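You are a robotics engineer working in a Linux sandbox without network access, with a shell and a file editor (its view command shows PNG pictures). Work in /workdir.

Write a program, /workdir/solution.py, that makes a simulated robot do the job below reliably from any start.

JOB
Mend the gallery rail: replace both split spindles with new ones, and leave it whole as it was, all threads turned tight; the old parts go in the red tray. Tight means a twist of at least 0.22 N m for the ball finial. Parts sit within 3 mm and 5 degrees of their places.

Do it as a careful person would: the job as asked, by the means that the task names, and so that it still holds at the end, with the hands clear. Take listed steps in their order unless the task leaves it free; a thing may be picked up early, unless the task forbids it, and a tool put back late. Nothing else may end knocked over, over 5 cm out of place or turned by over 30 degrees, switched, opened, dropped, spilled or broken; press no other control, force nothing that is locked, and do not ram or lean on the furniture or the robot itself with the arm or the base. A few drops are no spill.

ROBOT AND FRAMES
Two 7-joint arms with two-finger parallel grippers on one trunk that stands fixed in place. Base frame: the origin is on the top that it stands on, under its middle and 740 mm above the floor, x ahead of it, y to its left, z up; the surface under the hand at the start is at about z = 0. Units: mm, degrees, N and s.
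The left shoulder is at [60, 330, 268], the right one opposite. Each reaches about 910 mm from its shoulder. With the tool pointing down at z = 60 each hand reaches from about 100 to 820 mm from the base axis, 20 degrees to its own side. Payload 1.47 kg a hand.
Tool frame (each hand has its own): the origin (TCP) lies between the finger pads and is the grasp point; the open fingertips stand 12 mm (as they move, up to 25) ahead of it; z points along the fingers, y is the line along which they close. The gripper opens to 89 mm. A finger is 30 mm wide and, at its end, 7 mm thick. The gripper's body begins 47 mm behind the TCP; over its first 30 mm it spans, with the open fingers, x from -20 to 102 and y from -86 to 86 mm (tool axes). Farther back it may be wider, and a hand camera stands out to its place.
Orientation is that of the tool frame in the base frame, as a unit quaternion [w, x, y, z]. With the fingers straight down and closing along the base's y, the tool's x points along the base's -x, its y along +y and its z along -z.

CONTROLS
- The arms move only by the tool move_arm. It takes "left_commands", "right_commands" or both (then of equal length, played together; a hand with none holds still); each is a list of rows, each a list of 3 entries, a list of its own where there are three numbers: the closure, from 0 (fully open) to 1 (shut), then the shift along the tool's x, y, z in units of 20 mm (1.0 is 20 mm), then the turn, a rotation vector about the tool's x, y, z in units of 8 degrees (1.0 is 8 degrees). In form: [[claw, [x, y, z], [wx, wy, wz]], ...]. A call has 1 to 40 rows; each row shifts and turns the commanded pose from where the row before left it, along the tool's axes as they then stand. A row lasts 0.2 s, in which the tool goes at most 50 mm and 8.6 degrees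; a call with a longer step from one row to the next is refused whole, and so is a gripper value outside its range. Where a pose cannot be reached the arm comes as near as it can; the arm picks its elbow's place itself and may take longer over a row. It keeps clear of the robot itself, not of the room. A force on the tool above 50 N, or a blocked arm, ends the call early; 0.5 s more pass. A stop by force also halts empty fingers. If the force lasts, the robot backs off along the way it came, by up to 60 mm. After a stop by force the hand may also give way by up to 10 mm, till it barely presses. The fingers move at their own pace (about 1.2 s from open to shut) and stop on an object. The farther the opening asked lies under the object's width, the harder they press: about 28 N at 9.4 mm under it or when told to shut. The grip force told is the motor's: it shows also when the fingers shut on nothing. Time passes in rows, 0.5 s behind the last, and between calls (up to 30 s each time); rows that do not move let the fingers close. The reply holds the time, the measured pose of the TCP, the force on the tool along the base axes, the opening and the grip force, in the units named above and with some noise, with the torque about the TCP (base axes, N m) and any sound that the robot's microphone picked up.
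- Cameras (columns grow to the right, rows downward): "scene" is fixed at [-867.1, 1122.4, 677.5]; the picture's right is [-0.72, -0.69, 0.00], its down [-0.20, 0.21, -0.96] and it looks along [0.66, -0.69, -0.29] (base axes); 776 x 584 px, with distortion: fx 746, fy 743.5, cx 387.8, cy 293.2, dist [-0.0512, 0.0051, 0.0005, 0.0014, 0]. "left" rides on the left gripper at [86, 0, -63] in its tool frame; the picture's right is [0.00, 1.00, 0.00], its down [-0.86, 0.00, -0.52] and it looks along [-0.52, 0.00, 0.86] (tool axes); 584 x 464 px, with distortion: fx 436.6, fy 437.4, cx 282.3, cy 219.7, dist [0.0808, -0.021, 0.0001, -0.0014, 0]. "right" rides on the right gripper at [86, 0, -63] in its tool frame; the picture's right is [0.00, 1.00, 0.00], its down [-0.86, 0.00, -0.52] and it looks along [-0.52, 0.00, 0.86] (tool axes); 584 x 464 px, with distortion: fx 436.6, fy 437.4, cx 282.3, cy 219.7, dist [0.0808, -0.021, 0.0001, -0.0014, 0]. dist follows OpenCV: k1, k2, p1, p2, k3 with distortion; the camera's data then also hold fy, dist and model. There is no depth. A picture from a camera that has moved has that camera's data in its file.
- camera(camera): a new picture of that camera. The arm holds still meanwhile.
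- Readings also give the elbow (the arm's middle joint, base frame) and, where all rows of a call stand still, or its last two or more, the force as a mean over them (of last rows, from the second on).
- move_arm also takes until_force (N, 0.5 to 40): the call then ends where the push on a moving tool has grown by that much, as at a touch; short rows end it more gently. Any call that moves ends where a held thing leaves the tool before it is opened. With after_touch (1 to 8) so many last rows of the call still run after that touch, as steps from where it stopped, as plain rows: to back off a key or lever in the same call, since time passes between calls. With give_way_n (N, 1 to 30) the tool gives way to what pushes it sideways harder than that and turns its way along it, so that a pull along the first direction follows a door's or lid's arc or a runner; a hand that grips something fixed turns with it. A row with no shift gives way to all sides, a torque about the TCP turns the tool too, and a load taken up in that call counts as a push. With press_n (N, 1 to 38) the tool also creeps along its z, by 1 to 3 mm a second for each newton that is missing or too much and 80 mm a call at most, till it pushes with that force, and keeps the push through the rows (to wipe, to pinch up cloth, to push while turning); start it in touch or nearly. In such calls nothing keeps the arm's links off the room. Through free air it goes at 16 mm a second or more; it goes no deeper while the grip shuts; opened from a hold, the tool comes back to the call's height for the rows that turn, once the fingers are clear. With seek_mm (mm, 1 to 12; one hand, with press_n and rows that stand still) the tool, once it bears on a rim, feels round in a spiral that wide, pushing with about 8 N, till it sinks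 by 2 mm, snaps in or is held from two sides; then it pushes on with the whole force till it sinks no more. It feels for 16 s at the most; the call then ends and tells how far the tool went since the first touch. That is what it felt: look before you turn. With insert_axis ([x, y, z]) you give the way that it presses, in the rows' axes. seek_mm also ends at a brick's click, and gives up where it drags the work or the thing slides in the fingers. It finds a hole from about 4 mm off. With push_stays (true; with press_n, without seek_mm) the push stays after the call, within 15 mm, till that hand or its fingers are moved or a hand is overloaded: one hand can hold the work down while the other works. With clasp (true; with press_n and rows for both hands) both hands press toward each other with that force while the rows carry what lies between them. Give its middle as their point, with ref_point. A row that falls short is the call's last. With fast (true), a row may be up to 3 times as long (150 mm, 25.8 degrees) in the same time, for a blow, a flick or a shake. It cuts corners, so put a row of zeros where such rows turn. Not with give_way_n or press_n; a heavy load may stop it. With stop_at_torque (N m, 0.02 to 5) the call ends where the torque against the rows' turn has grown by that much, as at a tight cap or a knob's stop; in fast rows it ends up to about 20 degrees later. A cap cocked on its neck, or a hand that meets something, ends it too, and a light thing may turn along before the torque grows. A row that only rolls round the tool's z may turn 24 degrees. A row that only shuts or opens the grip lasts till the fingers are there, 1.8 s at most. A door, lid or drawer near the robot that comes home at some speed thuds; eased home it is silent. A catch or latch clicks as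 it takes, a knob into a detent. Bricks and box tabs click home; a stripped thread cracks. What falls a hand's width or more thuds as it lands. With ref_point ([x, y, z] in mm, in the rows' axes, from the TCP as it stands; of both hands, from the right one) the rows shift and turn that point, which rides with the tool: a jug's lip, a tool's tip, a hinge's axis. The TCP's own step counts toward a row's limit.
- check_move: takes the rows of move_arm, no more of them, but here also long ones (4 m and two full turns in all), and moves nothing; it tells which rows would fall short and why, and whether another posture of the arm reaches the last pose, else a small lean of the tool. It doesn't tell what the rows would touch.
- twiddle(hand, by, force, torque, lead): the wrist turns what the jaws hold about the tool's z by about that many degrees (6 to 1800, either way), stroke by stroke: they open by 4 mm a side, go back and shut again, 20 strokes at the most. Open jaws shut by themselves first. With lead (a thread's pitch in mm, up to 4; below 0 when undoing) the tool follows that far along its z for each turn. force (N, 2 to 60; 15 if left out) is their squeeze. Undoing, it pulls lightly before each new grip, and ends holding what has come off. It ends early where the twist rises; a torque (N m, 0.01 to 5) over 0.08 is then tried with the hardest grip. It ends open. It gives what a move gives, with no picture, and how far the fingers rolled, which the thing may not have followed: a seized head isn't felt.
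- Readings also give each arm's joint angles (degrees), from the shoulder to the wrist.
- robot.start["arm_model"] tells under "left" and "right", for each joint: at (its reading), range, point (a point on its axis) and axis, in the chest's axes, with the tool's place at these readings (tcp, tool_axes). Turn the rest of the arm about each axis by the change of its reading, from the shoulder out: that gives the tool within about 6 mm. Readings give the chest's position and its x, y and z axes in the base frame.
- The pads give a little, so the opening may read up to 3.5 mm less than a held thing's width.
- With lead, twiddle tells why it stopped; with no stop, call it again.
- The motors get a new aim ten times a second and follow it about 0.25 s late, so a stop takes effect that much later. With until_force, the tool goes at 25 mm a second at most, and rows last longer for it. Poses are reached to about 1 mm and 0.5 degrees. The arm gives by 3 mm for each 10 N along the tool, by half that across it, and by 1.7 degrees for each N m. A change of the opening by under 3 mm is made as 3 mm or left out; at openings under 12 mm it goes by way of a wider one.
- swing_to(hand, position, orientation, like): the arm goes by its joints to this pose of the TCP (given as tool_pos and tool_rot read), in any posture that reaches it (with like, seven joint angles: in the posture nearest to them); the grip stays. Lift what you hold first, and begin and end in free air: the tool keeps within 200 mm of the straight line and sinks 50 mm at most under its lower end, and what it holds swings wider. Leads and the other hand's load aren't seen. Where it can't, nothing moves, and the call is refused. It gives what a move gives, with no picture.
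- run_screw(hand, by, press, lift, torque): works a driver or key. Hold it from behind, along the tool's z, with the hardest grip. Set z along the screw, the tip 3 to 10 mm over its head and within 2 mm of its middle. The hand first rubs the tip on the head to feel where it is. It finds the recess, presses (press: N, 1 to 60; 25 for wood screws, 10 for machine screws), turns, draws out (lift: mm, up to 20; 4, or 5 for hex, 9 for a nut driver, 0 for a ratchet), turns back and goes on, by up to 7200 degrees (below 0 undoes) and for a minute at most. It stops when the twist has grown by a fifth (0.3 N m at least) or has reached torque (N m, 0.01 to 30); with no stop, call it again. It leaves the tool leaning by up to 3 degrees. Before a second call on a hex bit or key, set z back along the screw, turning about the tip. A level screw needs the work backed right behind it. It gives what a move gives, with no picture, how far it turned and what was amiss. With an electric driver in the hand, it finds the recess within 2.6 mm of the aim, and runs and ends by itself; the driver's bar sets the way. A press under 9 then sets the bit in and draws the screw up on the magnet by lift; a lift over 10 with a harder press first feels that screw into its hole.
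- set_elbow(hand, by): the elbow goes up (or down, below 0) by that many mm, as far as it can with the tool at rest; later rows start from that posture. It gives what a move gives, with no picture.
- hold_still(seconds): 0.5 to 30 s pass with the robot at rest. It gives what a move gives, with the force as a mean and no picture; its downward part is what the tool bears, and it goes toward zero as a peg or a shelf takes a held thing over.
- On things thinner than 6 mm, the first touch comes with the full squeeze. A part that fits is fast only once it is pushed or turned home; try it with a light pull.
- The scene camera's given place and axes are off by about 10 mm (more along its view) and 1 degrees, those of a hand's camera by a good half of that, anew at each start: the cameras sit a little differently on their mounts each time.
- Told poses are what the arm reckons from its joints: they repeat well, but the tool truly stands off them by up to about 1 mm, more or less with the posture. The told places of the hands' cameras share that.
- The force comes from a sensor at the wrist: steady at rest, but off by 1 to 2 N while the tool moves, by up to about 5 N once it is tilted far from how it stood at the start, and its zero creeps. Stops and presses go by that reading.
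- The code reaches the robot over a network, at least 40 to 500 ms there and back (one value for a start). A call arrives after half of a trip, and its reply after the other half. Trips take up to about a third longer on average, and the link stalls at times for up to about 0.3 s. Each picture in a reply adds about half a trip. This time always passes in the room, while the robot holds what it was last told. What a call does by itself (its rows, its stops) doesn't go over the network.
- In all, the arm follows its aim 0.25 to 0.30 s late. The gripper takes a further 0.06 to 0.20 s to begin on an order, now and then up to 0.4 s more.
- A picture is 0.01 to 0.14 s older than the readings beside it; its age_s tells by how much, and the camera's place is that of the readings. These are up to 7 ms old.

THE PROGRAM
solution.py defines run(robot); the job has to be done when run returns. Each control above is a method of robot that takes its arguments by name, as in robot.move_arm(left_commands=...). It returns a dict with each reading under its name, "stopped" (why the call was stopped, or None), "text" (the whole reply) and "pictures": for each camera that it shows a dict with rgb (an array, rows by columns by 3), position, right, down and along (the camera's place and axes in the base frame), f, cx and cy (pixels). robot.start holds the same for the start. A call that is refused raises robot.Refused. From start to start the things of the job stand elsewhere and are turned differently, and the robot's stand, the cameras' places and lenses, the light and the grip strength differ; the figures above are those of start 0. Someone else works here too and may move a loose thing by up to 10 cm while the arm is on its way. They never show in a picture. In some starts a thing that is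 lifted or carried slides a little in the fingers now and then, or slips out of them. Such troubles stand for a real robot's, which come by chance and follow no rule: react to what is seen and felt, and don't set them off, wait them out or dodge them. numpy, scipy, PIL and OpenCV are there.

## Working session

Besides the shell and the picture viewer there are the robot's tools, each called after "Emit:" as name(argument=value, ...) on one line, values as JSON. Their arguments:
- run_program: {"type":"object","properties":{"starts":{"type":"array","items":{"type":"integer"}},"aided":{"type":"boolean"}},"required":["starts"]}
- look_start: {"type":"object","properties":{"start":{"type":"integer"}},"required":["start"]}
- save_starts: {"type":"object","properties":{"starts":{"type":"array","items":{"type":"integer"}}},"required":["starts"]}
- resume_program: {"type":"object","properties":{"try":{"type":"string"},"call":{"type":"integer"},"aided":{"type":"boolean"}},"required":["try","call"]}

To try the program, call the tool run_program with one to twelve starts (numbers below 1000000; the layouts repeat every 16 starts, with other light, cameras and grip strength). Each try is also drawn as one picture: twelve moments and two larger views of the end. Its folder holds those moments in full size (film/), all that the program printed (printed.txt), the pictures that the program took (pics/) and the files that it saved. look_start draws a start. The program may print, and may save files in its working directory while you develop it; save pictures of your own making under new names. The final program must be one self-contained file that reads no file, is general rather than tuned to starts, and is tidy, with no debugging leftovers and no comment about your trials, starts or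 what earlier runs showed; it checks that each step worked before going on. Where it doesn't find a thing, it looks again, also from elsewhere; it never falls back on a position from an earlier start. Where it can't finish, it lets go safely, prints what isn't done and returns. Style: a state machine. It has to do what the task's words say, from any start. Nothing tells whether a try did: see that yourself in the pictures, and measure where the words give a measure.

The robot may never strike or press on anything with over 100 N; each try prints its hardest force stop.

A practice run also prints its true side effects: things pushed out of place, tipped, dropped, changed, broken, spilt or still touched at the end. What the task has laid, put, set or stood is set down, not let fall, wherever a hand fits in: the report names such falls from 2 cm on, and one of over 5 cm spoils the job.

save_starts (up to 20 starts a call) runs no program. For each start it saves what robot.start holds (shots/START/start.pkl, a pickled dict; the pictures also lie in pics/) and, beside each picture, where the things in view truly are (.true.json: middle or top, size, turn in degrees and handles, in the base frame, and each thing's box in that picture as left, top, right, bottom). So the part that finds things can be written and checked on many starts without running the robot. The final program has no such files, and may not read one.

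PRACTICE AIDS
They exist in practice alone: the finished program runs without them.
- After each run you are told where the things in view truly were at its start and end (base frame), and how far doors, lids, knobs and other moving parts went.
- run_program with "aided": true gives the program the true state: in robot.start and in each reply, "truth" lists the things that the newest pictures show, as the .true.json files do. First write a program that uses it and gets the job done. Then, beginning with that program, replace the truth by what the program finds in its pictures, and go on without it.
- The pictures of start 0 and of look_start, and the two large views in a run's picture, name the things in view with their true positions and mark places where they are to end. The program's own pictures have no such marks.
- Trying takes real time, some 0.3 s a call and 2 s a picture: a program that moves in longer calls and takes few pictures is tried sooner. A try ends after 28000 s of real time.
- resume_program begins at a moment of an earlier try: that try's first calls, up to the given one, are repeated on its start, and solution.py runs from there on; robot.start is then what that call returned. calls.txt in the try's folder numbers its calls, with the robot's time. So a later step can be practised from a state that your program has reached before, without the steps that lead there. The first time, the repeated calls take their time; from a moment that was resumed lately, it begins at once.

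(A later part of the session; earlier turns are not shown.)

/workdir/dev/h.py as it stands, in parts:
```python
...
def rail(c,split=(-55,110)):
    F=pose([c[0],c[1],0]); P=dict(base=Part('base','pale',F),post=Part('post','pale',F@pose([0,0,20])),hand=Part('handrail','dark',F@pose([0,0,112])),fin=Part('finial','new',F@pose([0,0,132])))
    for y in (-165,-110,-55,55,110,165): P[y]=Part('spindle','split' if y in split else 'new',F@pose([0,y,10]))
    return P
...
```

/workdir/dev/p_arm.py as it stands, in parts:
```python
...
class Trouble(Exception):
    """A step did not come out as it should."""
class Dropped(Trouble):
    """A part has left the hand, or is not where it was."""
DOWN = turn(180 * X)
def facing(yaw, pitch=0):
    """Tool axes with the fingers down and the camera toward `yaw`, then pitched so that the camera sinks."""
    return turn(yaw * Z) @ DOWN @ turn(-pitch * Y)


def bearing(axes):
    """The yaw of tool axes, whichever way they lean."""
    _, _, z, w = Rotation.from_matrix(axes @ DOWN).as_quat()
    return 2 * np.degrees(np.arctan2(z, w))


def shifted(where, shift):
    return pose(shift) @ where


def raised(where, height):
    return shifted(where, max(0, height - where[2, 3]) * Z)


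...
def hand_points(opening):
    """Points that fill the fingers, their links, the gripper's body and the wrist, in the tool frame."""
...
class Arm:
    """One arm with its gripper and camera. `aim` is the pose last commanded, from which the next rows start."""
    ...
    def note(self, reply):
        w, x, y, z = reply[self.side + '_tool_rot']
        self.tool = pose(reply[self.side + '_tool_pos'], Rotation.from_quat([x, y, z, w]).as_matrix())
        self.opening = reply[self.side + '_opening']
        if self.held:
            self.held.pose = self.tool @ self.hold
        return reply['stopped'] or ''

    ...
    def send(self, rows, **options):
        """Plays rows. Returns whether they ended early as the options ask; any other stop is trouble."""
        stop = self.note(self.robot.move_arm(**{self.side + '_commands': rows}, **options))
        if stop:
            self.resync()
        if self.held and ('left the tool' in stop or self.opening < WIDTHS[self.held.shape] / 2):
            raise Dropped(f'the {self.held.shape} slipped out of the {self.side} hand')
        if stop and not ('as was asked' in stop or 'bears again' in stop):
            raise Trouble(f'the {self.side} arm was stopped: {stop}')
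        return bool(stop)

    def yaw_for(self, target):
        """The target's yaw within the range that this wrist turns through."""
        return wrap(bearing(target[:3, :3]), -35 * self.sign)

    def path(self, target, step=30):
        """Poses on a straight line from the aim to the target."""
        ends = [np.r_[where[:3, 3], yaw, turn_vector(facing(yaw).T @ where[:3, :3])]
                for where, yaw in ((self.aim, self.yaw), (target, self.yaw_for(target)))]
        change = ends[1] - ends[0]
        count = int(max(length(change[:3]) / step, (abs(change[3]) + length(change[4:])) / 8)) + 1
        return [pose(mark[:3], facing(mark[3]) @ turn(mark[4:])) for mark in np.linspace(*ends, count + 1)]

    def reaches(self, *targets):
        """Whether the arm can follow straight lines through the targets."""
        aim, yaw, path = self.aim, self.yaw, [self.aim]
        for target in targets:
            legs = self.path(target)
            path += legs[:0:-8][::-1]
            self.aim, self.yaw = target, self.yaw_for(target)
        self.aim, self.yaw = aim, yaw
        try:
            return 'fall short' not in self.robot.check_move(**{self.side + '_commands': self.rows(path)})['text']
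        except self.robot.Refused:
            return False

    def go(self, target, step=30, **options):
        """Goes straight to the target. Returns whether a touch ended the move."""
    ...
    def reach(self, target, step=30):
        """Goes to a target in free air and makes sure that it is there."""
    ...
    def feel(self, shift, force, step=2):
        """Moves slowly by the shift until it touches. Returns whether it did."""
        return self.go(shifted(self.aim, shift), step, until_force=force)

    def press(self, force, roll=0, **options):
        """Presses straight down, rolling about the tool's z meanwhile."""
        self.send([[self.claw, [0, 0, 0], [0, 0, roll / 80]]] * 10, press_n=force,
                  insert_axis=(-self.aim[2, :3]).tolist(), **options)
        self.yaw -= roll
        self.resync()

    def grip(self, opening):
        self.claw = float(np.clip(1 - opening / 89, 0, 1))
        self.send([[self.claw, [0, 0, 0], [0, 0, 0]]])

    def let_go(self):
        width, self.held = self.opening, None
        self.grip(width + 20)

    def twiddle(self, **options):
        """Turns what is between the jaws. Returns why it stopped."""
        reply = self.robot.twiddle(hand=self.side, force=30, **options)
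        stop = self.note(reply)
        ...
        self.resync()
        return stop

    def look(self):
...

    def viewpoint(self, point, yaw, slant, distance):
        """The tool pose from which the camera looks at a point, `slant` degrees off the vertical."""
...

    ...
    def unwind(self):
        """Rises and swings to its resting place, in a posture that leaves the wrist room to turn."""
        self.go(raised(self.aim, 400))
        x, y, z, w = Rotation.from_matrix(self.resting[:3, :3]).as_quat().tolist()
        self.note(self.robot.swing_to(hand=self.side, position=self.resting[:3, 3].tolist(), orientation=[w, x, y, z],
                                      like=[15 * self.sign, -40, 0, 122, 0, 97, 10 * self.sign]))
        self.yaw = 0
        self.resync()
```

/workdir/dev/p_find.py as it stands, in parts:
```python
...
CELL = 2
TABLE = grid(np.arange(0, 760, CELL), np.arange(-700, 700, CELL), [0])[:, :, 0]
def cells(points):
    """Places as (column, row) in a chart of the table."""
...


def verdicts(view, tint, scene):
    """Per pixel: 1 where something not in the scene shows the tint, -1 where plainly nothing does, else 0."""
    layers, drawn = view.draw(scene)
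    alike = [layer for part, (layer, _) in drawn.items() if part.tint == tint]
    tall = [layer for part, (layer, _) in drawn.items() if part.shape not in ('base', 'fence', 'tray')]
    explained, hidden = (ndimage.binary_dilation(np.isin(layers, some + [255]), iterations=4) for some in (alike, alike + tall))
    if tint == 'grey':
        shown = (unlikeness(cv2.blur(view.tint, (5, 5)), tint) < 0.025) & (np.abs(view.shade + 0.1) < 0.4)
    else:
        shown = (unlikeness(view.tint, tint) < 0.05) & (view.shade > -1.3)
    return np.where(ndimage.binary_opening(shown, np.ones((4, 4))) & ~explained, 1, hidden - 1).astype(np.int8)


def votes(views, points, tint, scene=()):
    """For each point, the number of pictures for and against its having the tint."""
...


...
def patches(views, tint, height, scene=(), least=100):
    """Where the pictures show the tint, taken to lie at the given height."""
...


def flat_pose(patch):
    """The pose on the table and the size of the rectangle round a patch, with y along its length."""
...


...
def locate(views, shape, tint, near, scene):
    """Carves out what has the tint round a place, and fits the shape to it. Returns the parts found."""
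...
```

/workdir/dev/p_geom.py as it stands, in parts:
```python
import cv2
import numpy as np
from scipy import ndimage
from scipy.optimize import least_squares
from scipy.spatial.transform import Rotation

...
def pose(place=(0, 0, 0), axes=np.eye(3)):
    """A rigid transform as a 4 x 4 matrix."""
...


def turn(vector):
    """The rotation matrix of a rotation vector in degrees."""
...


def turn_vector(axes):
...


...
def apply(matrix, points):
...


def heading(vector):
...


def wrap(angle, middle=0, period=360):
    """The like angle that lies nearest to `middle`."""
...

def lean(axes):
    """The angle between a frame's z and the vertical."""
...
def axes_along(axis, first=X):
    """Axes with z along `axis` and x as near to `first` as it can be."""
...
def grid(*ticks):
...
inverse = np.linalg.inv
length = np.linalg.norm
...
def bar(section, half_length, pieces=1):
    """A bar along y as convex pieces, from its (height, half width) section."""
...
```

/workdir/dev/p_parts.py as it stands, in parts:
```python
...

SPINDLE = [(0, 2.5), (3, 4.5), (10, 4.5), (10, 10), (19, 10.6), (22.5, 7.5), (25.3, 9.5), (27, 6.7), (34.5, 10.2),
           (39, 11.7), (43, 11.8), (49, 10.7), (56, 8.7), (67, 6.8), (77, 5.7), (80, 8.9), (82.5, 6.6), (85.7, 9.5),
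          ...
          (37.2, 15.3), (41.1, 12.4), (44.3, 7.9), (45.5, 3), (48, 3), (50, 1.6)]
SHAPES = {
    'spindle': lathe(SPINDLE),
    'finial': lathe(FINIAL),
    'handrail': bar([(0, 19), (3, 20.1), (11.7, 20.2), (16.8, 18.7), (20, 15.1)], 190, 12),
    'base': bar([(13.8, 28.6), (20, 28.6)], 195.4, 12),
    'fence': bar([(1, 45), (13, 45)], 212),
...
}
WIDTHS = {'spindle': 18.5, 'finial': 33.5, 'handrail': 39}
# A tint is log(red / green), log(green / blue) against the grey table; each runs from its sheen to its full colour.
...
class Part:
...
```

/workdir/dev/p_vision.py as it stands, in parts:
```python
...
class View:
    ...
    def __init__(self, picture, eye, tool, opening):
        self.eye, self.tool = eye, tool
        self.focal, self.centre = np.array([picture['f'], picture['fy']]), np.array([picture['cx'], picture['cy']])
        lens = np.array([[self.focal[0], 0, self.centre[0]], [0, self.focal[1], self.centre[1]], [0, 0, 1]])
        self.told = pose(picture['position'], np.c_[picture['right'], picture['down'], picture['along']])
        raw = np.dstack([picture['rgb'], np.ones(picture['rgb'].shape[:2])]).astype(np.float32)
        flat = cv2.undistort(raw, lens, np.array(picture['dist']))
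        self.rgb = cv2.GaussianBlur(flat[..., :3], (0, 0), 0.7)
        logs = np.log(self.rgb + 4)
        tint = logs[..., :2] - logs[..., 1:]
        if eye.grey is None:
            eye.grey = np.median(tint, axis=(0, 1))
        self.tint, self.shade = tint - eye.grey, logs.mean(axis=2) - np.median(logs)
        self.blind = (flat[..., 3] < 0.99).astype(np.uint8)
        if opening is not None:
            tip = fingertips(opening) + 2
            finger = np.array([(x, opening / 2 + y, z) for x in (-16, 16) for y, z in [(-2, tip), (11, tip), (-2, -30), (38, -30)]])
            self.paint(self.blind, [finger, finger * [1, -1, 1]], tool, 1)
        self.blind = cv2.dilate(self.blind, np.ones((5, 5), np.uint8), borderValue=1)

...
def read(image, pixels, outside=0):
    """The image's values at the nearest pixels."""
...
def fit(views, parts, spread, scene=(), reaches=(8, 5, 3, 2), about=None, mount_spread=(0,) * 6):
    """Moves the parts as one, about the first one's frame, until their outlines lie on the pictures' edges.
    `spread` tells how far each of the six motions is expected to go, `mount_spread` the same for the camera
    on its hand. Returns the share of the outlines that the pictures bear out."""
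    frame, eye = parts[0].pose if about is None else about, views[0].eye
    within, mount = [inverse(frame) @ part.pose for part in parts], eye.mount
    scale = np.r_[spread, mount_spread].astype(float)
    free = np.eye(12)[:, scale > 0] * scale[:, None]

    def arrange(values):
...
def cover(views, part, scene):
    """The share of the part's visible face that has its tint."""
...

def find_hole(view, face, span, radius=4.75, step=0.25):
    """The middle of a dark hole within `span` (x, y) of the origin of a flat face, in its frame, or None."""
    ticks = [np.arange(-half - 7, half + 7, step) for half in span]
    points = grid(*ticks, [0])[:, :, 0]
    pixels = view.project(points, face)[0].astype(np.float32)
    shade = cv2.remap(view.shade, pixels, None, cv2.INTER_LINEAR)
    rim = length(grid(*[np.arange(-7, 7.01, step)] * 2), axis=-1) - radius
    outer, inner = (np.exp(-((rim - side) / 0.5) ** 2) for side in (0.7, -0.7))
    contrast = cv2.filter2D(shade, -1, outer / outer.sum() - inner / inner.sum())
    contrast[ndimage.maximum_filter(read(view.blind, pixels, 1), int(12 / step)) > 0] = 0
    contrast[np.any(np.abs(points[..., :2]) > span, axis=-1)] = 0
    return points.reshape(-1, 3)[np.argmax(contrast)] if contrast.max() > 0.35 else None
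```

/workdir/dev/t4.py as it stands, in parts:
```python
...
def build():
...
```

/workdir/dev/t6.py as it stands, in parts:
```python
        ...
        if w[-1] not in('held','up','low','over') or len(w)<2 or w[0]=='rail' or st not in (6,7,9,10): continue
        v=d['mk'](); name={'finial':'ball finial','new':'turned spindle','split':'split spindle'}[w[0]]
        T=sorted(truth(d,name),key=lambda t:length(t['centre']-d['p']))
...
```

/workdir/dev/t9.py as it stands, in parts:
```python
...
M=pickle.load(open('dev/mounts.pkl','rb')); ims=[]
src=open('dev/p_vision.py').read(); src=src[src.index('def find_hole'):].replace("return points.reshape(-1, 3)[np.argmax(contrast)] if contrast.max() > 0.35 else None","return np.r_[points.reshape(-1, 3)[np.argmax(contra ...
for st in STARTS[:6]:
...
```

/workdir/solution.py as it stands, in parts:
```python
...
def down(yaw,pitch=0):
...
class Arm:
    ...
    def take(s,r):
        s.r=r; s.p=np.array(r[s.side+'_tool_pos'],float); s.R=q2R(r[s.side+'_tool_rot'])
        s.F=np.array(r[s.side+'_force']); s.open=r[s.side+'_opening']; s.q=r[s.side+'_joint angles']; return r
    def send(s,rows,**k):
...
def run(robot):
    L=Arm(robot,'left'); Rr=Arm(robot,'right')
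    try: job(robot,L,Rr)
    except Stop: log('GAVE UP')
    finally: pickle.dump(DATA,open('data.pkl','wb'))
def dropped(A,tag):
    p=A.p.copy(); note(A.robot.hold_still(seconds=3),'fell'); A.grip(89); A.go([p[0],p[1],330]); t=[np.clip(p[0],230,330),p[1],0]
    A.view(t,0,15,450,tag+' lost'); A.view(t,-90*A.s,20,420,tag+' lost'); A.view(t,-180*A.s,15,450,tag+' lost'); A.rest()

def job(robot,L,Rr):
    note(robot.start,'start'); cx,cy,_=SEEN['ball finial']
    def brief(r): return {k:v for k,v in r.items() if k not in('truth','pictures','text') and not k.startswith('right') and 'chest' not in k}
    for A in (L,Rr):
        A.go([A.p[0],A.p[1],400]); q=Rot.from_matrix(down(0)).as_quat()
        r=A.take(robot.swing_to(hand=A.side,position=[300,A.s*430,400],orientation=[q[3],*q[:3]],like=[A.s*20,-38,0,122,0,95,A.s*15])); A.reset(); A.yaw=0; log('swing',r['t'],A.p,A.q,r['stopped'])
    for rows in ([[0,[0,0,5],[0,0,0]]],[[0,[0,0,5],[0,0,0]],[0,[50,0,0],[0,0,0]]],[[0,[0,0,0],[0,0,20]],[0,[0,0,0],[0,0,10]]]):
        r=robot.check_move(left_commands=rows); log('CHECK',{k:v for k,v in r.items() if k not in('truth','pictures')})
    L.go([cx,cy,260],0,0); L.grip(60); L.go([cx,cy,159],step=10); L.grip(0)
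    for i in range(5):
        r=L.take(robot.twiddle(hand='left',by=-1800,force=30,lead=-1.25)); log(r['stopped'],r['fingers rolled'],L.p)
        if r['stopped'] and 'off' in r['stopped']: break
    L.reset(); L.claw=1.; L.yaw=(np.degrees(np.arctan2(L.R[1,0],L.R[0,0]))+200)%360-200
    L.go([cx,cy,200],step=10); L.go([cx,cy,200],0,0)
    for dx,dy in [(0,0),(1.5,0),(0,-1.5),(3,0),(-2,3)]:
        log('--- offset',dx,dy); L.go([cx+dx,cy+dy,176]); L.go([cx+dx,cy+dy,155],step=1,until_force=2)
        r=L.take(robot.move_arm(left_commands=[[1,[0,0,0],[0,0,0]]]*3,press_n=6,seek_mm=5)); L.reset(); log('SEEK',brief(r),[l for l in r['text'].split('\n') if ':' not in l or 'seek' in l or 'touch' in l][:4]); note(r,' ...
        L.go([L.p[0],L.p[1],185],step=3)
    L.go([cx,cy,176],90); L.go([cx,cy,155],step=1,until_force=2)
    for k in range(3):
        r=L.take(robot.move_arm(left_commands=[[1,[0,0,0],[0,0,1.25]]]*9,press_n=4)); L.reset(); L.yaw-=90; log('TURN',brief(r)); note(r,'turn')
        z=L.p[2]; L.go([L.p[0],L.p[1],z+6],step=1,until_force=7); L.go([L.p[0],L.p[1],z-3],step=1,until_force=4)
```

```bash
cd /workdir && python - <<'E'
s=open('dev/p_parts.py').read()
a=s.index('SPINDLE = ');b=s.index("SHAPES =")
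s=s[:a]+'''# Turned parts as (height, radius). A spindle starts at the tip of its lower tenon, the finial at its foot.
SPINDLE = [(0, 2.6), (3, 4.4), (12, 4.4), (12, 10.5), (20.5, 10.6), (22.7, 7.1), (26.3, 9.5), (27.5, 6.3), (35.3, 10.3),
           (39.6, 11.7), (43, 11.8), (48.5, 11), (56, 8.9), (67, 6.9), (77.2, 5.7), (80.6, 8.9), (83, 6.6), (86, 9.4),
           (102, 9.4), (102, 4.5), (110.3, 4.5), (113.2, 2.7)]
FINIAL = [(0, 15.2), (4.9, 15.6), (8, 11.4), (12, 10.1), (16, 11.7), (20.3, 15.3), (24.6, 16.9), (28.7, 17.5), (33.1, 17),
          (37.7, 15.4), (41.2, 12.8), (44.5, 8.5), (45.5, 3.1), (48, 3), (50.3, 2.3)]
'''+s[b:]
s=s.replace("[(0, 19), (3, 20.1), (11.7, 20.2), (16.8, 18.7), (20, 15.1)]","[(0, 18.7), (3.5, 20.1), (11.1, 20.4), (16.5, 19.4), (20, 16.2)]").replace("bar([(13.8, 28.6), (20, 28.6)], 195.4, 12)","bar([(15, 28.9), (21.7, 28)], 194.8, 12)")
s=s.replace("WIDTHS =","""SLOTS = (-165, -110, -55, 55, 110, 165)
BASE_TOP = 22
SEATS = {'spindle': 10, 'handrail': 112, 'finial': 132}
WIDTHS =""")
open('dev/p_parts.py','w').write(s)
s=open('dev/p_vision.py').read().replace('radius=4.75','radius=4.4'); open('dev/p_vision.py','w').write(s)
E
cat > dev/p_bench.py <<'E'


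# ---------------------------------------------------------------- what is known of the bench

class Bench:
    """Where everything stands. The rail's frame lies on the table under the post, with y along the rail."""

    def __init__(self, frame):
        self.base, self.fence = Part('base', 'pale', frame), Part('fence', 'grey', frame)
        self.post = Part('post', 'pale', frame @ pose(20 * Z))
        self.handrail = Part('handrail', 'dark', self.seat('handrail'))
        self.finial = Part('finial', 'new', self.seat('finial'))
        self.spindles, self.tray, self.lost, self.parked = [], None, [], set()
        self.ground = np.zeros(TABLE.shape[:2], np.float32)

    def seat(self, shape, slot=0):
        return self.base.pose @ pose([0, slot, SEATS[shape]])

    @property
    def front(self):
        return heading(self.base.pose[:, 0])

    @property
    def loose(self):
        return [part for part in (self.handrail, self.finial, *self.spindles) if part not in self.lost]

    @property
    def scene(self):
        return [self.base, self.fence, self.post, *self.loose] + [self.tray] * bool(self.tray)

    def slot_of(self, part):
        """Where along the rail the part's nearest seat is."""
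        along = apply(inverse(self.base.pose), part.place)[1]
        return min(SLOTS, key=lambda slot: abs(slot - along)) if part.shape == 'spindle' else 0

    def offset(self, part):
        """The part's pose in the frame of its nearest seat."""
        return inverse(self.seat(part.shape, self.slot_of(part))) @ part.pose

    def seated(self, part):
        offset = self.offset(part)
        ends = apply(offset, [-165 * Y, 165 * Y])[:, 2] if part is self.handrail else 0
        return part not in self.lost and length(offset[:3, 3]) < 2.5 and lean(offset) < 4 and np.abs(ends).max() < 2.5

    def on_stud(self):
        x, y, z = self.offset(self.finial)[:3, 3]
        return self.finial not in self.lost and np.hypot(x, y) < 4 and -4 < z < 14

    def in_tray(self, part):
        ends = apply(inverse(self.tray.pose) @ part.pose, [0 * Z, 113 * Z])
        return part not in self.lost and np.all(np.abs(ends) < [68, 98, 45])

    def old_parts_left(self):
        return [part for part in self.spindles if part.tint == 'split' and not self.in_tray(part)]

    def empty_slots(self):
        filled = [self.slot_of(part) for part in self.spindles if part.tint == 'new' and self.seated(part)]
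        return [slot for slot in SLOTS if slot not in filled]

    def lose(self, part):
        self.parked.discard(part)
        if part not in self.lost:
            self.lost.append(part)

    def fit_rail(self, views, spread=(2, 2, 0, 0, 0, 0.5), **options):
        """Fits the base with all that is seated on it."""
        before, mounted = self.base.pose, [part for part in self.loose if self.seated(part)]
        support = fit(views, [self.base, *mounted], spread, self.scene, **options)
        for part in (self.fence, self.post):
            part.pose = self.base.pose @ inverse(before) @ part.pose
        return support

    def measure(self, views, part, spread=(4, 4, 3, 3, 3, 4)):
        """Fits a part that is at rest about where it was. Returns whether it is there."""
        fit(views, [part], spread, self.scene, (14, 9, 5, 3, 2), pose(part.middle))
        if lean(part.pose) < {'finial': 12, 'spindle': 2.5, 'handrail': 1}[part.shape]:
            part.pose = pose(part.place, turn(heading(part.pose[:, 0]) * Z))
        level = lean(part.pose) < 0.01
        support = fit(views, [part], np.multiply(spread, [1, 1, 1, not level, not level, 1]), self.scene, (3, 2), pose(part.middle))
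        if part is self.handrail and not self.seated(part):
            centre_on_hole(views[-1], part)
        return support > 0.5 and cover(views, part, self.scene) > 0.6

    def chart_ground(self, views):
        """Heights of all that is not modelled: the spares' stand is low, anything else may rise steeply."""
        free, taken = votes(views, TABLE, 'grey', self.scene)
        unknown = (free == 0) & ((taken > 0) | (TABLE[..., 0] > self.base.place[0] + 200)) & (TABLE[..., 0] > 120)
        unknown &= self.relief(20, ground=False) == 0
        self.ground[:] = 0
        for patch in patches(views, 'pale', 20, self.scene, least=1000):
            cv2.fillConvexPoly(self.ground, cv2.convexHull(cells(patch).astype(np.int32)), 22)
        depth = CELL * ndimage.distance_transform_edt(ndimage.binary_opening(unknown, iterations=4))
        self.ground = np.where((depth > 0) & (self.ground == 0), np.minimum(20 + 2 * depth, 300), self.ground).astype(np.float32)

    def relief(self, margin, without=None, ground=True):
        """A chart of how high things stand, each widened by the margin."""
        heights = np.zeros_like(self.ground)
        pieces = [apply(part.pose, piece) for part in self.scene if part is not without for piece in SHAPES[part.shape]]
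        for piece in sorted(pieces, key=lambda piece: piece[:, 2].max()):
            cv2.fillConvexPoly(heights, cv2.convexHull(np.rint(cells(piece)).astype(np.int32)), piece[:, 2].max())
        return ndimage.maximum_filter(np.maximum(heights, self.ground * ground), 2 * (margin // CELL) + 1)


def centre_on_hole(view, handrail):
    """Slides the handrail along itself onto its middle hole. Returns whether the hole shows."""
    hole = find_hole(view, handrail.pose @ pose(20 * Z), (4, 40))
    if hole is not None:
        handrail.pose = handrail.pose @ pose(hole[1] * Y)
    return hole is not None


def headroom(points, heights):
    """How far the lowest of the points stays above what is under it."""
    return np.min(points[:, 2] - read(heights, cells(points)))
E
cat > dev/p_job.py <<'E'


# ---------------------------------------------------------------- the job

State = Enum('State', 'SURVEY CHOOSE GRASP UNSCREW LIFT PARK DISCARD SEAT_SPINDLE SEAT_HANDRAIL START_FINIAL TIGHTEN '
                      'SEARCH BACK_OFF FINISH')

THREAD_PITCH = 1.25
TIGHT = 0.35

# Grips on turned parts, best first: the angle from the fingers to the part's foot (toward the camera),
# the height on the part that is gripped, and where that lies in the tool frame.
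LYING_GRIPS = [(60, 94, (-6, 0, 18)), (75, 94, (-3, 0, 16)), (90, 94, (0, 0, 15)), (-90, 94, (0, 0, 15)),
               (-60, 94, (6, 0, 18)), (120, 94, (6, 0, 18))]
GRIPS = {
    ('spindle', 'new'): [(20, 90, (0, 0, 0)), (40, 92, (0, 0, 6)), (55, 92, (0, 0, 8)), (0, 90, (0, 0, 0))] + LYING_GRIPS,
    ('spindle', 'split'): [(55, 90, (0, 0, 3))] + LYING_GRIPS[:3] + [(30, 90, (0, 0, 3))] + LYING_GRIPS[3:],
    ('finial', 'new'): [(0, 28.5, (0, 0, -1.5)), (-62, 28.5, (3, 0, 12)), (90, 28.5, (0, 0, 9)), (-90, 28.5, (0, 0, 9))],
}


def grip_angle(hold):
    return np.degrees(np.arctan2(-hold[0, 2], -hold[2, 2]))


class Job:
    """The states of the repair. Each does one step, checks it, and returns the next state."""

    def __init__(self, robot):
        self.robot, self.arms = robot, [Arm(robot, 'left'), Arm(robot, 'right')]
        self.arm = self.fitter = self.clearer = self.arms[0]
        self.bench = self.part = self.errand = self.gauged = None
        self.tight, self.surveys = False, 0

    # ------------------------------------------------------------ moving about

    def arm_near(self, place):
        return self.arms[int(place[1] < 0)]

    def use(self, arm):
        """Gives the bench over to one arm."""
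        if arm is not self.arm:
            self.travel(self.arm.resting)
            self.arm = arm

    def swept(self):
        """Points of the hand and its load, in the tool frame."""
        arm = self.arm
        return np.vstack([hand_points(arm.opening)] + ([apply(arm.hold, arm.held.corners)] if arm.held else []))

    def travel(self, target):
        """Goes up, over and down to the target, no higher than what lies between asks."""
        arm, points = self.arm, self.swept()
        heights = self.bench.relief(14, without=arm.held)
        cruise = max(where[2, 3] + 18 - headroom(apply(where, points), heights) for where in arm.path(target, 15))
        if cruise > arm.aim[2, 3]:
            arm.go(raised(arm.aim, cruise))
        if cruise > target[2, 3]:
            arm.go(raised(target, cruise))
        arm.reach(target)

    def look_at(self, point, yaw, slant, distance):
        """A picture of a point, from farther off if the hand has no room or cannot get there."""
        heights, points = self.bench.relief(14, without=self.arm.held), self.swept()
        for farther in range(0, 240, 30):
            target = self.arm.viewpoint(point, yaw, slant, distance + farther)
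            if headroom(apply(target, points), heights) > 15 and self.arm.reaches(raised(self.arm.aim, target[2, 3]), target):
                self.travel(target)
                break
        return self.arm.look()

    def overview(self, attempt):
        """Pictures of the whole table from high up; each further attempt looks from another side."""
        views = []
        for arm in self.arms:
            arm.reach(raised(arm.aim, 400))
        for arm in self.arms:
            for side in (320, 40):
                arm.reach(arm.viewpoint(np.array([300, side * arm.sign, 0]), -90 * arm.sign * (attempt % 3), 15, 480))
                views.append(arm.look())
            arm.reach(arm.resting)
        return views

    def find_near(self, place, shape, tint):
        """Looks at a place from three sides and returns the parts of that kind that are there."""
        views = [self.look_at(place, self.bench.front + yaw, slant, 320) for yaw, slant in ((60, 28), (0, 40), (-60, 28))]
        return locate(views, shape, tint, place, self.bench.scene)

    def find_tray(self, views):
        for patch in patches(views, 'red', 38, [self.arm.held] * bool(self.arm.held), least=3000):
            where, size = flat_pose(patch)
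            if np.all(np.abs(size - [140, 195]) < 35):
                self.bench.tray = Part('tray', 'red', where)
                fit(views, [self.bench.tray], (8, 8, 0, 0, 0, 4), self.bench.scene)
                return
        raise Trouble('the red tray is not to be seen')

    # ------------------------------------------------------------ looking things over

    def survey(self):
        for arm in self.arms:
            arm.unwind()
        self.bench, views = None, self.overview(self.surveys)
        self.surveys += 1
        frames = [where for where, size in map(flat_pose, patches(views, 'dark', 125)) if abs(size[1] - 385) < 40]
        if not frames:
            raise Trouble('the rail is not to be seen')
        bench = self.bench = Bench(frames[0])
        self.find_tray(views)
        bench.chart_ground(views)
        self.clearer = self.arm_near(bench.tray.place)
        self.fitter = self.arms[self.clearer is self.arms[0]]
        for arm in (self.clearer, self.fitter):
            self.use(arm)
            self.calibrate([view for view in views if view.eye is arm.eye])
        for patch in patches(views, 'new', 50, bench.scene, least=150)[:3]:
            if len(bench.spindles) < len(SLOTS) + 2:
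                bench.spindles += self.find_near(patch.mean(axis=0), 'spindle', 'new')
        tints = [part.tint for part in bench.spindles]
        if tints.count('split') != 2 or tints.count('new') < len(SLOTS):
            raise Trouble(f'{tints.count("split")} split and {tints.count("new")} sound spindles are to be seen')
        bench.chart_ground(views)
        return State.CHOOSE

    def calibrate(self, far):
        """Learns from the rail how the camera sits on the hand, where the rail is, and which spindles are split."""
        arm, bench = self.arm, self.bench
        middle, back = bench.base.place + 70 * Z, -arm.sign
        views = [self.look_at(middle, bench.front, 50, 290)]
        for yaw in (0, 90 * back):
            self.travel(pose(bench.finial.place + 90 * Z, facing(bench.front + yaw)))
            views.append(arm.look())
        views += [self.look_at(middle, bench.front + 180 * back, 22, 340), far[-1]]
        options = dict(spread=(10, 10, 0, 0, 0, 3), mount_spread=(4, 4, 9, 0.6, 0.6, 0.6))
        bench.fit_rail(views, reaches=(48, 32, 22, 14, 9, 5), **options)
        if not bench.spindles:
            for slot in SLOTS:
                kinds = [Part('spindle', tint, bench.seat('spindle', slot)) for tint in ('new', 'split')]
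                bench.spindles.append(max(kinds, key=lambda part: cover(views[:1], part, bench.scene)))
        if bench.fit_rail(views, reaches=(8, 5, 3, 2, 2), **options) < 0.6:
            raise Trouble(f'the {arm.side} camera does not make out the rail')

    def examine(self):
        """Looks the rail over from the front and notes where each part on it stands."""
        bench = self.bench
        views = [self.look_at(apply(bench.base.pose, [0, 40 * side, 75]), bench.front + 15 * side, 48, 320) for side in (1, -1)]
        mounted = [part for part in bench.loose if bench.seated(part)]
        bench.fit_rail(views)
        for part in mounted:
            if not bench.measure(views, part, (0.5, 0.5, 3, 2, 2, 0.5)):
                bench.lose(part)
            elif bench.seated(part):
                part.pose = bench.seat(part.shape, bench.slot_of(part))

    def next_errand(self):
        """The part to take next and what to do with it, or None when all is done."""
        bench = self.bench
        old, empty = bench.old_parts_left(), bench.empty_slots()
        if old or empty or not bench.seated(bench.handrail):
            for part in [bench.finial] + [bench.handrail] * bool(empty):
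                if part not in bench.parked:
                    return part, State.PARK
            if old:
                return min(old, key=bench.seated), State.DISCARD
            if empty:
                spares = [part for part in bench.spindles if part.tint == 'new' and not bench.seated(part)]
                return min(spares, key=lambda part: length(part.place - bench.base.place)), State.SEAT_SPINDLE
            return bench.handrail, State.SEAT_HANDRAIL
        return None if self.tight and bench.seated(bench.finial) else (bench.finial, State.START_FINIAL)

    def choose(self):
        """Checks the rail after the last step and picks the next one."""
        self.examine()
        if self.bench.lost:
            return State.SEARCH
        if not self.next_errand():
            return State.FINISH
        self.part, self.errand = self.next_errand()
        arm = self.clearer if self.errand is State.DISCARD else self.fitter
        if arm is not self.arm:
            self.use(arm)
            return State.CHOOSE
        return State.GRASP

    def search(self):
        """Finds a part that has fallen or was moved, and checks that the others are where they were."""
        bench, part = self.bench, self.bench.lost[0]
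        self.arm.held = None
        self.arm.grip(89)
        self.robot.hold_still(seconds=2)
        self.travel(self.arm.resting)
        for attempt in range(3):
            views = self.overview(attempt)
            for other in bench.loose:
                if not bench.seated(other) and cover(views, other, bench.scene) < 0.4:
                    bench.lose(other)
            for patch in patches(views, part.tint, 15, bench.scene, least=40)[:3]:
                if np.median(read(bench.ground, cells(patch))) < 80:
                    self.use(self.arm_near(patch.mean(axis=0) - bench.base.place))
                    for found in self.find_near(patch.mean(axis=0), part.shape, part.tint):
                        part.pose = found.pose
                        bench.lost.remove(part)
                        return State.CHOOSE
            self.travel(self.arm.resting)
        raise Trouble(f'the {part.shape} is not to be found')

    # ------------------------------------------------------------ taking

    def grips(self, part):
        """Ways to hold the part, as its poses in the tool frame, best first."""
        arm, front = self.arm, self.bench.front
        if part.shape == 'handrail':
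            holds = [(abs(along), pose([-along, 0, 25], DOWN @ turn(spin * Z))) for along in (0, -25, -50) for spin in (90, -90)]
            front -= 90 * arm.sign
        else:
            holds = [(100 * rank, pose(at, turn((180 + angle) * Y)) @ pose(-height * Z, turn(spin * Z)))
                     for rank, (angle, height, at) in enumerate(GRIPS[part.shape, part.tint])
                     for spin in np.arange(0, 360, 10) + heading(part.pose[:, 0]) - front]
        rated = []
        for cost, hold in holds:
            tool = part.pose @ inverse(hold)
            if lean(tool @ pose(axes=DOWN)) < 62 and abs(tool[2, 1]) < 0.45:
                rated.append((cost + abs(arm.yaw_for(tool) - front) / 2 + 150 * abs(tool[2, 1]), hold))
        return [hold for _, hold in sorted(rated, key=lambda entry: entry[0])]

    def plan_grip(self, part):
        """The best grip for which the hand has room and which the arm reaches."""
        arm, heights = self.arm, self.bench.relief(0, without=part)
        points = hand_points(WIDTHS[part.shape] + 18)
        for hold in self.grips(part):
            tool = part.pose @ inverse(hold)
            ready = tool @ pose(-60 * Z)
            room = self.bench.seated(part) or min(headroom(apply(where, points), heights) for where in (tool, ready)) > -1
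            if room and arm.reaches(raised(arm.aim, 300), raised(ready, 300), ready, tool):
                return hold
        raise Trouble(f'the {arm.side} hand cannot get at the {part.shape}')

    def grasp(self):
        arm, bench, part = self.arm, self.bench, self.part
        arm.grip(WIDTHS[part.shape] + 20)
        tool = part.pose @ inverse(self.plan_grip(part))
        views = [self.look_at(tool[:3, 3], arm.yaw_for(tool), 15, 220)]
        self.travel(tool @ pose(-60 * Z))
        if not bench.measure(views + [arm.look()], part):
            raise Dropped(f'the {part.shape} is not where it was')
        tool = part.pose @ inverse(self.plan_grip(part))
        arm.reach(tool @ pose(-45 * Z))
        if arm.go(tool, 5, until_force=8) and length(arm.tool[:3, 3] - tool[:3, 3]) > 4:
            raise Trouble(f'something is in the way of the {part.shape}')
        hold = inverse(arm.tool) @ part.pose
        arm.grip(0)
        if abs(arm.opening - WIDTHS[part.shape]) > 3:
            raise Trouble(f'the fingers did not close on the {part.shape}')
        arm.held, arm.hold = part, shifted(hold, -apply(inverse(arm.tool), self.gripped(part, arm.tool))[1] * Y)
        bench.parked.discard(part)
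        self.gauged = self.gauge(arm.look(), arm.hold)
        if part is bench.finial and bench.on_stud():
            return State.TIGHTEN if self.errand is State.START_FINIAL else State.UNSCREW
        return State.LIFT

    @staticmethod
    def gripped(part, tool):
        """The point of the part's middle line that is nearest to the pads."""
        line = part.pose[:3, 1 if part.shape == 'handrail' else 2]
        return part.middle + line * (line @ (tool[:3, 3] - part.middle))

    def gauge(self, view, hold, slides=(0,)):
        """How the picture shows the held part to lie in the hand, and how well it bears that out."""
        part, tried = self.arm.held, []
        for slide in slides:
            part.pose = shifted(view.tool @ hold, -slide * Z)
            support = fit([view], [part], (3, 0.7, 3, 0.7, 4, 0.7), (), (20, 12, 7, 4, 2, 2), view.tool)
            if part.shape == 'handrail' and not self.bench.seated(part):
                centre_on_hole(view, part)
            tried.append((support, inverse(view.tool) @ part.pose))
        part.pose = view.tool @ self.arm.hold
        return max(tried, key=lambda entry: entry[0])

    def check_hold(self):
        """Looks at the held part and allows for any slide in the fingers. Returns the picture."""
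        arm, (support, seen) = self.arm, self.gauged
        view = arm.look()
        now = self.gauge(view, seen)
        if now[0] < 0.8 * support:
            now = self.gauge(view, seen, (0, 6, 12, 18, 24))
        corners = arm.held.corners
        if now[0] > 0.5 * support and length(apply(now[1], corners) - apply(seen, corners), axis=1).max() > 2.5:
            arm.hold, self.gauged = now[1] @ inverse(seen) @ arm.hold, now
            arm.held.pose = arm.tool @ arm.hold
        return view

    def unscrew(self):
        arm = self.arm
        self.tight = False
        for _ in range(6):
            if 'come off' in arm.twiddle(by=-1800, lead=-THREAD_PITCH):
                return State.LIFT
        raise Trouble('the finial does not come off')

    def lift(self):
        """Draws the part off its seat, and goes on with the errand if the grip suits it."""
        arm, bench, part = self.arm, self.bench, self.part
        socketed = part.shape == 'spindle' and lean(part.pose) < 30
        way = part.pose[:3, 2] if socketed else Z
        if arm.feel(way * (42 if part is bench.handrail else 26), 15, step=5):
            raise Trouble(f'the {part.shape} is stuck')
        if socketed:
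            arm.go(shifted(arm.aim, 55 * bench.base.pose[:3, 0] + 8 * Z), 15)
        angle = grip_angle(arm.hold)
        suits = {State.SEAT_SPINDLE: -5 < angle < 65, State.DISCARD: 15 < angle < 125, State.START_FINIAL: abs(angle) < 5,
                 State.SEAT_HANDRAIL: abs(arm.hold[0, 3]) < 35}
        return self.errand if suits.get(self.errand) else State.PARK

    # ------------------------------------------------------------ setting down

    def holding(self, place, yaw, tip=0):
        """The tool pose, at this yaw, that puts the held part's origin at a place, tipped away from its foot's side."""
        hold, level = self.arm.hold, facing(yaw)
        axis = np.cos(np.radians(tip)) * Z - np.sin(np.radians(tip)) * level[:, 0]
        axes = Rotation.align_vectors([axis, level[:, 1]], [hold[:3, 2], Y], [np.inf, 1])[0].as_matrix()
        return pose(place - axes @ hold[:3, 3], axes)

    def laying(self, middle, yaw, tip):
        """The same with the part's middle over a place, and part or fingers just touching there."""
        tool = self.holding(np.zeros(3), yaw, tip)
        centre = apply(tool @ self.arm.hold @ inverse(self.arm.held.pose), self.arm.held.middle)
        return shifted(tool, middle - [*centre[:2], apply(tool, self.swept())[:, 2].min()])

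    def put_down(self, tool):
        """Lowers the part until it rests, lets go of it, and backs off."""
        arm, part = self.arm, self.arm.held
        arm.reach(shifted(tool, 12 * Z))
        if not arm.feel(-30 * Z, 3):
            raise Trouble(f'nothing bears the {part.shape}')
        arm.let_go()
        arm.go(shifted(arm.aim, 50 * Z), 15)

    def parking(self):
        """A tool pose that sets the held part on a free piece of table: upright if the grip allows, else lying."""
        arm, bench, part = self.arm, self.bench, self.arm.held
        angle, heights = grip_angle(arm.hold), bench.relief(25, without=part)
        if part is bench.handrail:
            wanted, yaws, tip = [120, 0, 0], [-90], 0
        elif part is bench.finial and abs(angle) < 68:
            wanted, yaws, tip = [195, 200 * arm.sign, 0], [0] if abs(angle) < 30 else [-180, -135, -90], 0
        else:
            wanted, yaws, tip = [200, 100 * arm.sign, 0], [-160, -90, -20], 85 * np.sign(angle)
        shifts = sorted(grid(np.arange(-20, 130, 10), np.arange(-200, 201, 10), [0]).reshape(-1, 3), key=length)
        for yaw in yaws:
            first = self.laying(apply(bench.base.pose, wanted), bench.front + yaw * arm.sign, tip)
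            points = apply(first, self.swept())
            room = (shifted(first, shift) for shift in shifts if headroom(points + shift, heights) > -0.5)
            for tool in list(islice(room, 1)):
                if arm.reaches(raised(arm.aim, 200), raised(tool, 200), tool):
                    return tool
        raise Trouble(f'there is no free place for the {part.shape}')

    def park(self):
        arm, bench, part = self.arm, self.bench, self.arm.held
        self.travel(shifted(self.parking(), 30 * Z))
        self.check_hold()
        self.put_down(self.parking())
        part.pose = shifted(part.pose, -apply(part.pose, part.corners)[:, 2].min() * Z)
        if not bench.measure([arm.look()], part, (4, 4, 0.5, 3, 3, 4)):
            raise Dropped(f'the {part.shape} did not stay where it was put')
        if lean(part.pose) < 1:
            bench.parked.add(part)
        return State.CHOOSE

    def tray_lane(self):
        """A tool pose that lays the held spindle along the tray, on the side where the other one is not."""
        arm, bench, tray = self.arm, self.bench, self.bench.tray
        others = [part.middle for part in bench.spindles if part is not arm.held and bench.in_tray(part)] or [bench.base.place]
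        lane = max(apply(tray.pose, [[22, 0, 4], [-22, 0, 4]]), key=lambda place: length(place - others[0]))
        inward = wrap(heading(tray.pose[:, 1]), -140 * arm.sign, 180)
        for yaw in inward + arm.sign * np.array([0, 12, 180, 168, 192]):
            tool = self.laying(lane, yaw, 78)
            if arm.reaches(raised(arm.aim, 200), raised(tool, 200), tool):
                return tool
        raise Trouble('the tray is out of reach')

    def discard(self):
        arm, bench, part = self.arm, self.bench, self.arm.held
        self.travel(shifted(self.tray_lane(), 110 * Z))
        view = self.check_hold()
        fit([view], [bench.tray], (5, 5, 0, 0, 0, 3), bench.scene)
        spilt = patches([view], 'red', 20, bench.scene, least=100)
        if spilt or cover([view], bench.tray, bench.scene) < 0.8:
            self.find_tray([self.look_at(bench.tray.place + side * Y, arm.yaw, 15, 450) for side in (70, -70)])
        tool = self.tray_lane()
        arm.reach(shifted(tool, 70 * Z))
        self.put_down(tool)
        middle, axis = part.middle * [1, 1, 0] + 15 * Z, part.pose[:3, 2] * [1, 1, 0]
        part.pose = pose(middle, axes_along(axis, Z)) @ pose(-56.5 * Z)
        if not bench.measure([self.look_at(middle, arm.yaw, 15, 280)], part, (8, 8, 0.5, 1, 1, 8)):
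            raise Dropped('the split spindle is not where it was laid')
        return State.CHOOSE

    def lower_into(self, place, yaw, hover, force):
        """Lowers the held part from `hover` mm over its seat until it bears. Returns the gap that is left."""
        arm = self.arm
        arm.reach(self.holding(place + hover * Z, yaw))
        arm.feel(-(hover + 8) * Z, force, step=1.5)
        self.check_hold()
        return arm.held.place[2] - place[2]

    def seat_part(self, slot, yaw, hover):
        """Lets the held part down onto its tenon or tenons, feeling for them if it does not go home at once."""
        arm, bench, part = self.arm, self.bench, self.arm.held
        for attempt in range(4):
            place = bench.seat(part.shape, slot)[:3, 3]
            arm.reach(self.holding(place + (hover + 15) * Z, yaw), 15)
            view = self.check_hold()
            if part.shape == 'spindle':
                face = bench.base.pose @ pose([0, slot, BASE_TOP])
                hole = find_hole(view, face, (5, 5))
                place = place if hole is None else place + face[:3, :3] @ hole
            gap = self.lower_into(place, yaw, hover, 7)
            if gap > 2 and (attempt or gap < 8):
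                arm.press(10, **({'seek_mm': 4} if attempt else {}))
                gap = part.place[2] - place[2]
            if gap < 2:
                arm.let_go()
                part.pose = bench.seat(part.shape, slot)
                arm.go(shifted(arm.aim, 60 * Z), 15)
                return State.CHOOSE
            arm.go(shifted(arm.aim, (hover + 15 - gap) * Z), 10)
        raise Trouble(f'the {part.shape} does not go home')

    def seat_spindle(self):
        bench = self.bench
        slot = min(bench.empty_slots(), key=lambda slot: slot * self.arm.sign)
        self.travel(self.holding(apply(bench.seat('spindle', slot), [60, 0, 31]), bench.front))
        self.check_hold()
        return self.seat_part(slot, bench.front, 16)

    def seat_handrail(self):
        yaw = self.bench.front - 90 * self.arm.sign
        self.travel(self.holding(self.bench.seat('handrail')[:3, 3] + 50 * Z, yaw))
        return self.seat_part(0, yaw, 35)

    def start_finial(self):
        """Sets the finial on the stud and turns it until a light pull shows that the thread has caught."""
        arm, bench = self.arm, self.bench
        yaw = bench.front + 60
        self.travel(self.holding(bench.seat('finial')[:3, 3] + 30 * Z, yaw))
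        for attempt in range(3):
            place = bench.seat('finial')[:3, 3]
            arm.reach(self.holding(place + 30 * Z, yaw))
            self.check_hold()
            if lean(arm.hold @ pose(axes=DOWN)) > 4 or length(arm.hold[:2, 3]) > 3.5:
                return State.PARK
            axis = pose(place - facing(yaw) @ arm.hold[:3, 3], facing(yaw))
            arm.reach(shifted(axis, 16 * Z))
            arm.feel(-20 * Z, 3, step=1)
            if attempt:
                arm.press(6, seek_mm=4)
            arm.press(5, roll=135)
            if arm.feel(6 * Z, 8, step=1):
                arm.feel(-3 * Z, 3, step=1)
                return State.TIGHTEN
            arm.go(shifted(arm.aim, 15 * Z), 5)
        raise Trouble('the finial does not catch its thread')

    def tighten(self):
        arm = self.arm
        arm.held = None
        for _ in range(6):
            if 'rose to the torque' in arm.twiddle(by=1800, lead=THREAD_PITCH, torque=TIGHT):
                self.tight = True
                break
        arm.grip(60)
        arm.go(shifted(arm.aim, 60 * Z), 15)
        self.bench.finial.pose = self.bench.seat('finial')
        if not self.tight:
            raise Trouble('the finial does not come tight')
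        return State.CHOOSE

    # ------------------------------------------------------------ trouble, and the end

    def back_off(self):
        """Gets clear after a step that went wrong; what is in the hand is then set down."""
        arm = self.arm
        if not self.bench or not self.part:
            return State.SURVEY
        if arm.held and arm.feel(45 * Z, 15, step=5):
            arm.let_go()
        if arm.held:
            return State.PARK
        arm.grip(max(arm.opening, WIDTHS[self.part.shape] + 20))
        arm.go(shifted(arm.aim, 60 * Z), 15)
        arm.unwind()
        return State.SEARCH if self.bench.lost else State.CHOOSE

    def finish(self):
        """Lets go of anything held where it is borne, takes the hands clear, and tells what is left undone."""
        for arm in (self.arm, *self.arms):
            with suppress(Trouble, self.robot.Refused):
                if arm.held:
                    arm.feel(-arm.aim[2, 3] * Z, 3, step=5)
                    arm.let_go()
            with suppress(Trouble, self.robot.Refused):
                arm.go(raised(arm.aim, 400))
                arm.go(arm.resting)
        print(self.report())

    def report(self):
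        bench = self.bench
        if not bench or not self.part:
            return 'Not done: the rail, the spares and the tray were not all found; nothing was touched.'
        undone = {'a split spindle is not in the tray': bench.old_parts_left(),
                  'a sound spindle is missing from the rail': bench.empty_slots(),
                  'the handrail is not on': not bench.seated(bench.handrail),
                  'the finial is not on and tight': not (self.tight and bench.seated(bench.finial))}
        return 'Not done: ' + '; '.join(what for what, so in undone.items() if so) if any(undone.values()) else 'The rail is mended.'


def run(robot):
    job, state, setbacks = Job(robot), State.SURVEY, 0
    for _ in range(MOST_STEPS):
        if state is State.FINISH or setbacks > MOST_SETBACKS:
            break
        try:
            state = getattr(job, state.name.lower())()
        except (Trouble, robot.Refused) as trouble:
            print(f'{state.name}: {trouble}')
            setbacks += 1
            if isinstance(trouble, Dropped):
                job.bench.lose(job.part)
            state = State.SEARCH if isinstance(trouble, Dropped) else State.BACK_OFF
    job.finish()
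E
python - <<'E'
s=open('/workdir/dev/p_job.py').read().replace("TIGHT = 0.35\n","TIGHT = 0.35\nMOST_STEPS, MOST_SETBACKS = 200, 12\n");open('/workdir/dev/p_job.py','w').write(s)
s=open('/workdir/dev/p_geom.py').read().replace("import cv2\n","from contextlib import suppress\nfrom enum import Enum\nfrom itertools import islice\n\nimport cv2\n").replace("from scipy.optimize import least_squares\n","");open('/workdir/dev/p_geom.py','w').write(s)
E
cat > dev/overlay.py <<'E'


# ======== DEV OVERLAY (not in the final program)
import pickle as _pk, traceback as _tb, time as _tm
np.set_printoptions(precision=1, suppress=True, linewidth=200)
_LOG = open('log.txt', 'w'); _DATA = []; _T = {}; _NOW = [0]; _SEEN = []
def _log(*a): print(f'[{_NOW[0]:.0f}]', *a, file=_LOG, flush=True)
def _six(T): return np.r_[T[:3, 3], turn_vector(T[:3, :3])]
def _truth(r):
    out = []
    for t in r.get('truth', []):
        if 'centre' not in t or t['name'] == 'rail leaflet': continue
        if not any(n == t['name'] and np.abs(np.array(c) - t['centre']).max() < 2 and abs(tl - t['tilt']) < 2 for n, c, tl in _SEEN[-40:]):
            _SEEN.append((t['name'], t['centre'], t['tilt'])); out.append(f"{t['name'][:6]}{[int(v) for v in t['centre']]} y{int(t['yaw'])} t{t['tilt']}")
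    if 'truth' in r: _T['now'] = r['truth']
    if out and _NOW[0]: _log('   TRUE', *out)
def _cmp(part):
    names = {'finial': 'ball finial', 'handrail': 'handrail', 'spindle': 'turned spindle' if part.tint == 'new' else 'split spindle'}
    T = [t for t in _T.get('now', []) if t['name'] == names.get(part.shape)]
    s = f'{part.shape}/{part.tint} mid={part.middle} lean={lean(part.pose):.1f}'
    if T:
        t = min(T, key=lambda t: length(part.middle - t['centre'])); s += f" ERR={part.middle - t['centre']} t{t['tilt']}"
    return s
class _Spy:
    def __init__(s, robot): s._r = robot; s.start = robot.start; s.Refused = robot.Refused; _truth(robot.start)
    def __getattr__(s, name):
        def call(**k):
            r = getattr(s._r, name)(**k); _NOW[0] = r.get('t', _NOW[0])
            side = k.get('hand') or k.get('camera') or ('left' if 'left_commands' in k else 'right')
            o = {a: b for a, b in k.items() if 'commands' not in a and a not in ('hand', 'like', 'orientation', 'position', 'insert_axis')}
            if name == 'check_move':
                if 'short' in r['text']: _log('   check', r['text'][:200])
            elif name == 'camera': _DATA.append(dict(tag=_T.get('state'), side=side, pic=r['pictures'][side], truth=r.get('truth'), t=_NOW[0]))
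            elif name != 'hold_still':
                w, x, y, z = r[side + '_tool_rot']; R = Rotation.from_quat([x, y, z, w]).as_matrix(); yaw = wrap(bearing(R))
                snd = [l for l in r['text'].split('\n') if 'sound' in l or 'hear' in l]
                _log('  ', name[:4], side[0], np.array(r[side + '_tool_pos']), f'yaw {yaw:.0f} pitch {-turn_vector(facing(yaw).T @ R)[1]:.0f}', 'F', np.array(r[side + '_force']), 'o', r[side + '_opening'], 'q4,7', *np.round(r[side + '_joint angles'])[[3, 6]], o or '', (r['stopped'] or '')[:90], *snd)
            _truth(r); return r
        return call
def _wrap(cls, name, after):
    f = getattr(cls, name)
    def g(s, *a, **k):
        r = f(s, *a, **k); after(s, r, *a); return r
    setattr(cls, name, g)
def _looked(arm, view): _DATA[-1].update(p=arm.tool[:3, 3], R=arm.tool[:3, :3], open=None if arm.held else arm.opening, mount=arm.eye.mount, grey=arm.eye.grey, parts=[(p.shape, p.tint, p.pose.copy()) for p in _T['job'].bench.scene] if _T['job'].bench else []); _log('   look', len(_DATA) - 1)
_wrap(Arm, 'look', _looked)
_wrap(Bench, 'fit_rail', lambda s, r, views, *a: _log(f' rail {r:.2f}', _six(s.base.pose), 'mount', _six(views[0].eye.mount)))
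_wrap(Bench, 'measure', lambda s, r, views, part, *a: (not r or not s.seated(part) or _T['state'] != 'CHOOSE' or part.shape != 'spindle') and _log(' measure', r, _cmp(part), 'cover %.2f' % cover(views, part, s.scene)))
_wrap(Job, 'check_hold', lambda s, r: _log(' hold', _six(s.arm.hold)[:3], 'angle %.1f' % grip_angle(s.arm.hold), _cmp(s.arm.held)))
_wrap(Job, 'gauge', lambda s, r, *a: _log(' gauge %.2f' % r[0], r[1][:3, 3], 'angle %.1f' % grip_angle(r[1])))
_wrap(Job, 'find_near', lambda s, r, *a: _log(' found', a[0], [_cmp(p) for p in r]))
_wrap(Job, 'find_tray', lambda s, r, *a: _log(' tray', _six(s.bench.tray.pose)))
_wrap(Job, 'lower_into', lambda s, r, *a: _log(' gap %.1f' % r, 'aimed', a[0]))
for _s in State:
    def _mk(f, n):
        def g(s):
            _T['state'] = n; _T['job'] = s; _log('STATE', n, s.part and (s.part.shape, s.part.tint), s.errand)
            try: return f(s)
            except Exception as e: _log('TROUBLE', repr(e)); raise
        return g
    setattr(Job, _s.name.lower(), _mk(getattr(Job, _s.name.lower()), _s.name))
_run = run
def run(robot):
    t0 = _tm.process_time()
    try: _run(_Spy(robot))
    except Exception: _log(_tb.format_exc()); raise
    finally: _log('cpu %.0f' % (_tm.process_time() - t0)); _pk.dump(_DATA, open('data.pkl', 'wb'))
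E
cat > dev/build.sh <<'E'
cd /workdir/dev; touch p_head.py; cat p_head.py p_geom.py p_parts.py p_vision.py p_find.py p_arm.py p_bench.py p_job.py > final.py
if [ "$1" = final ]; then cp final.py ../solution.py; else cat final.py overlay.py $1 > ../solution.py; fi
python -m py_compile ../solution.py && wc -l final.py; rm -rf ../__pycache__
E
sh dev/build.sh
```

```text
1222 final.py
```

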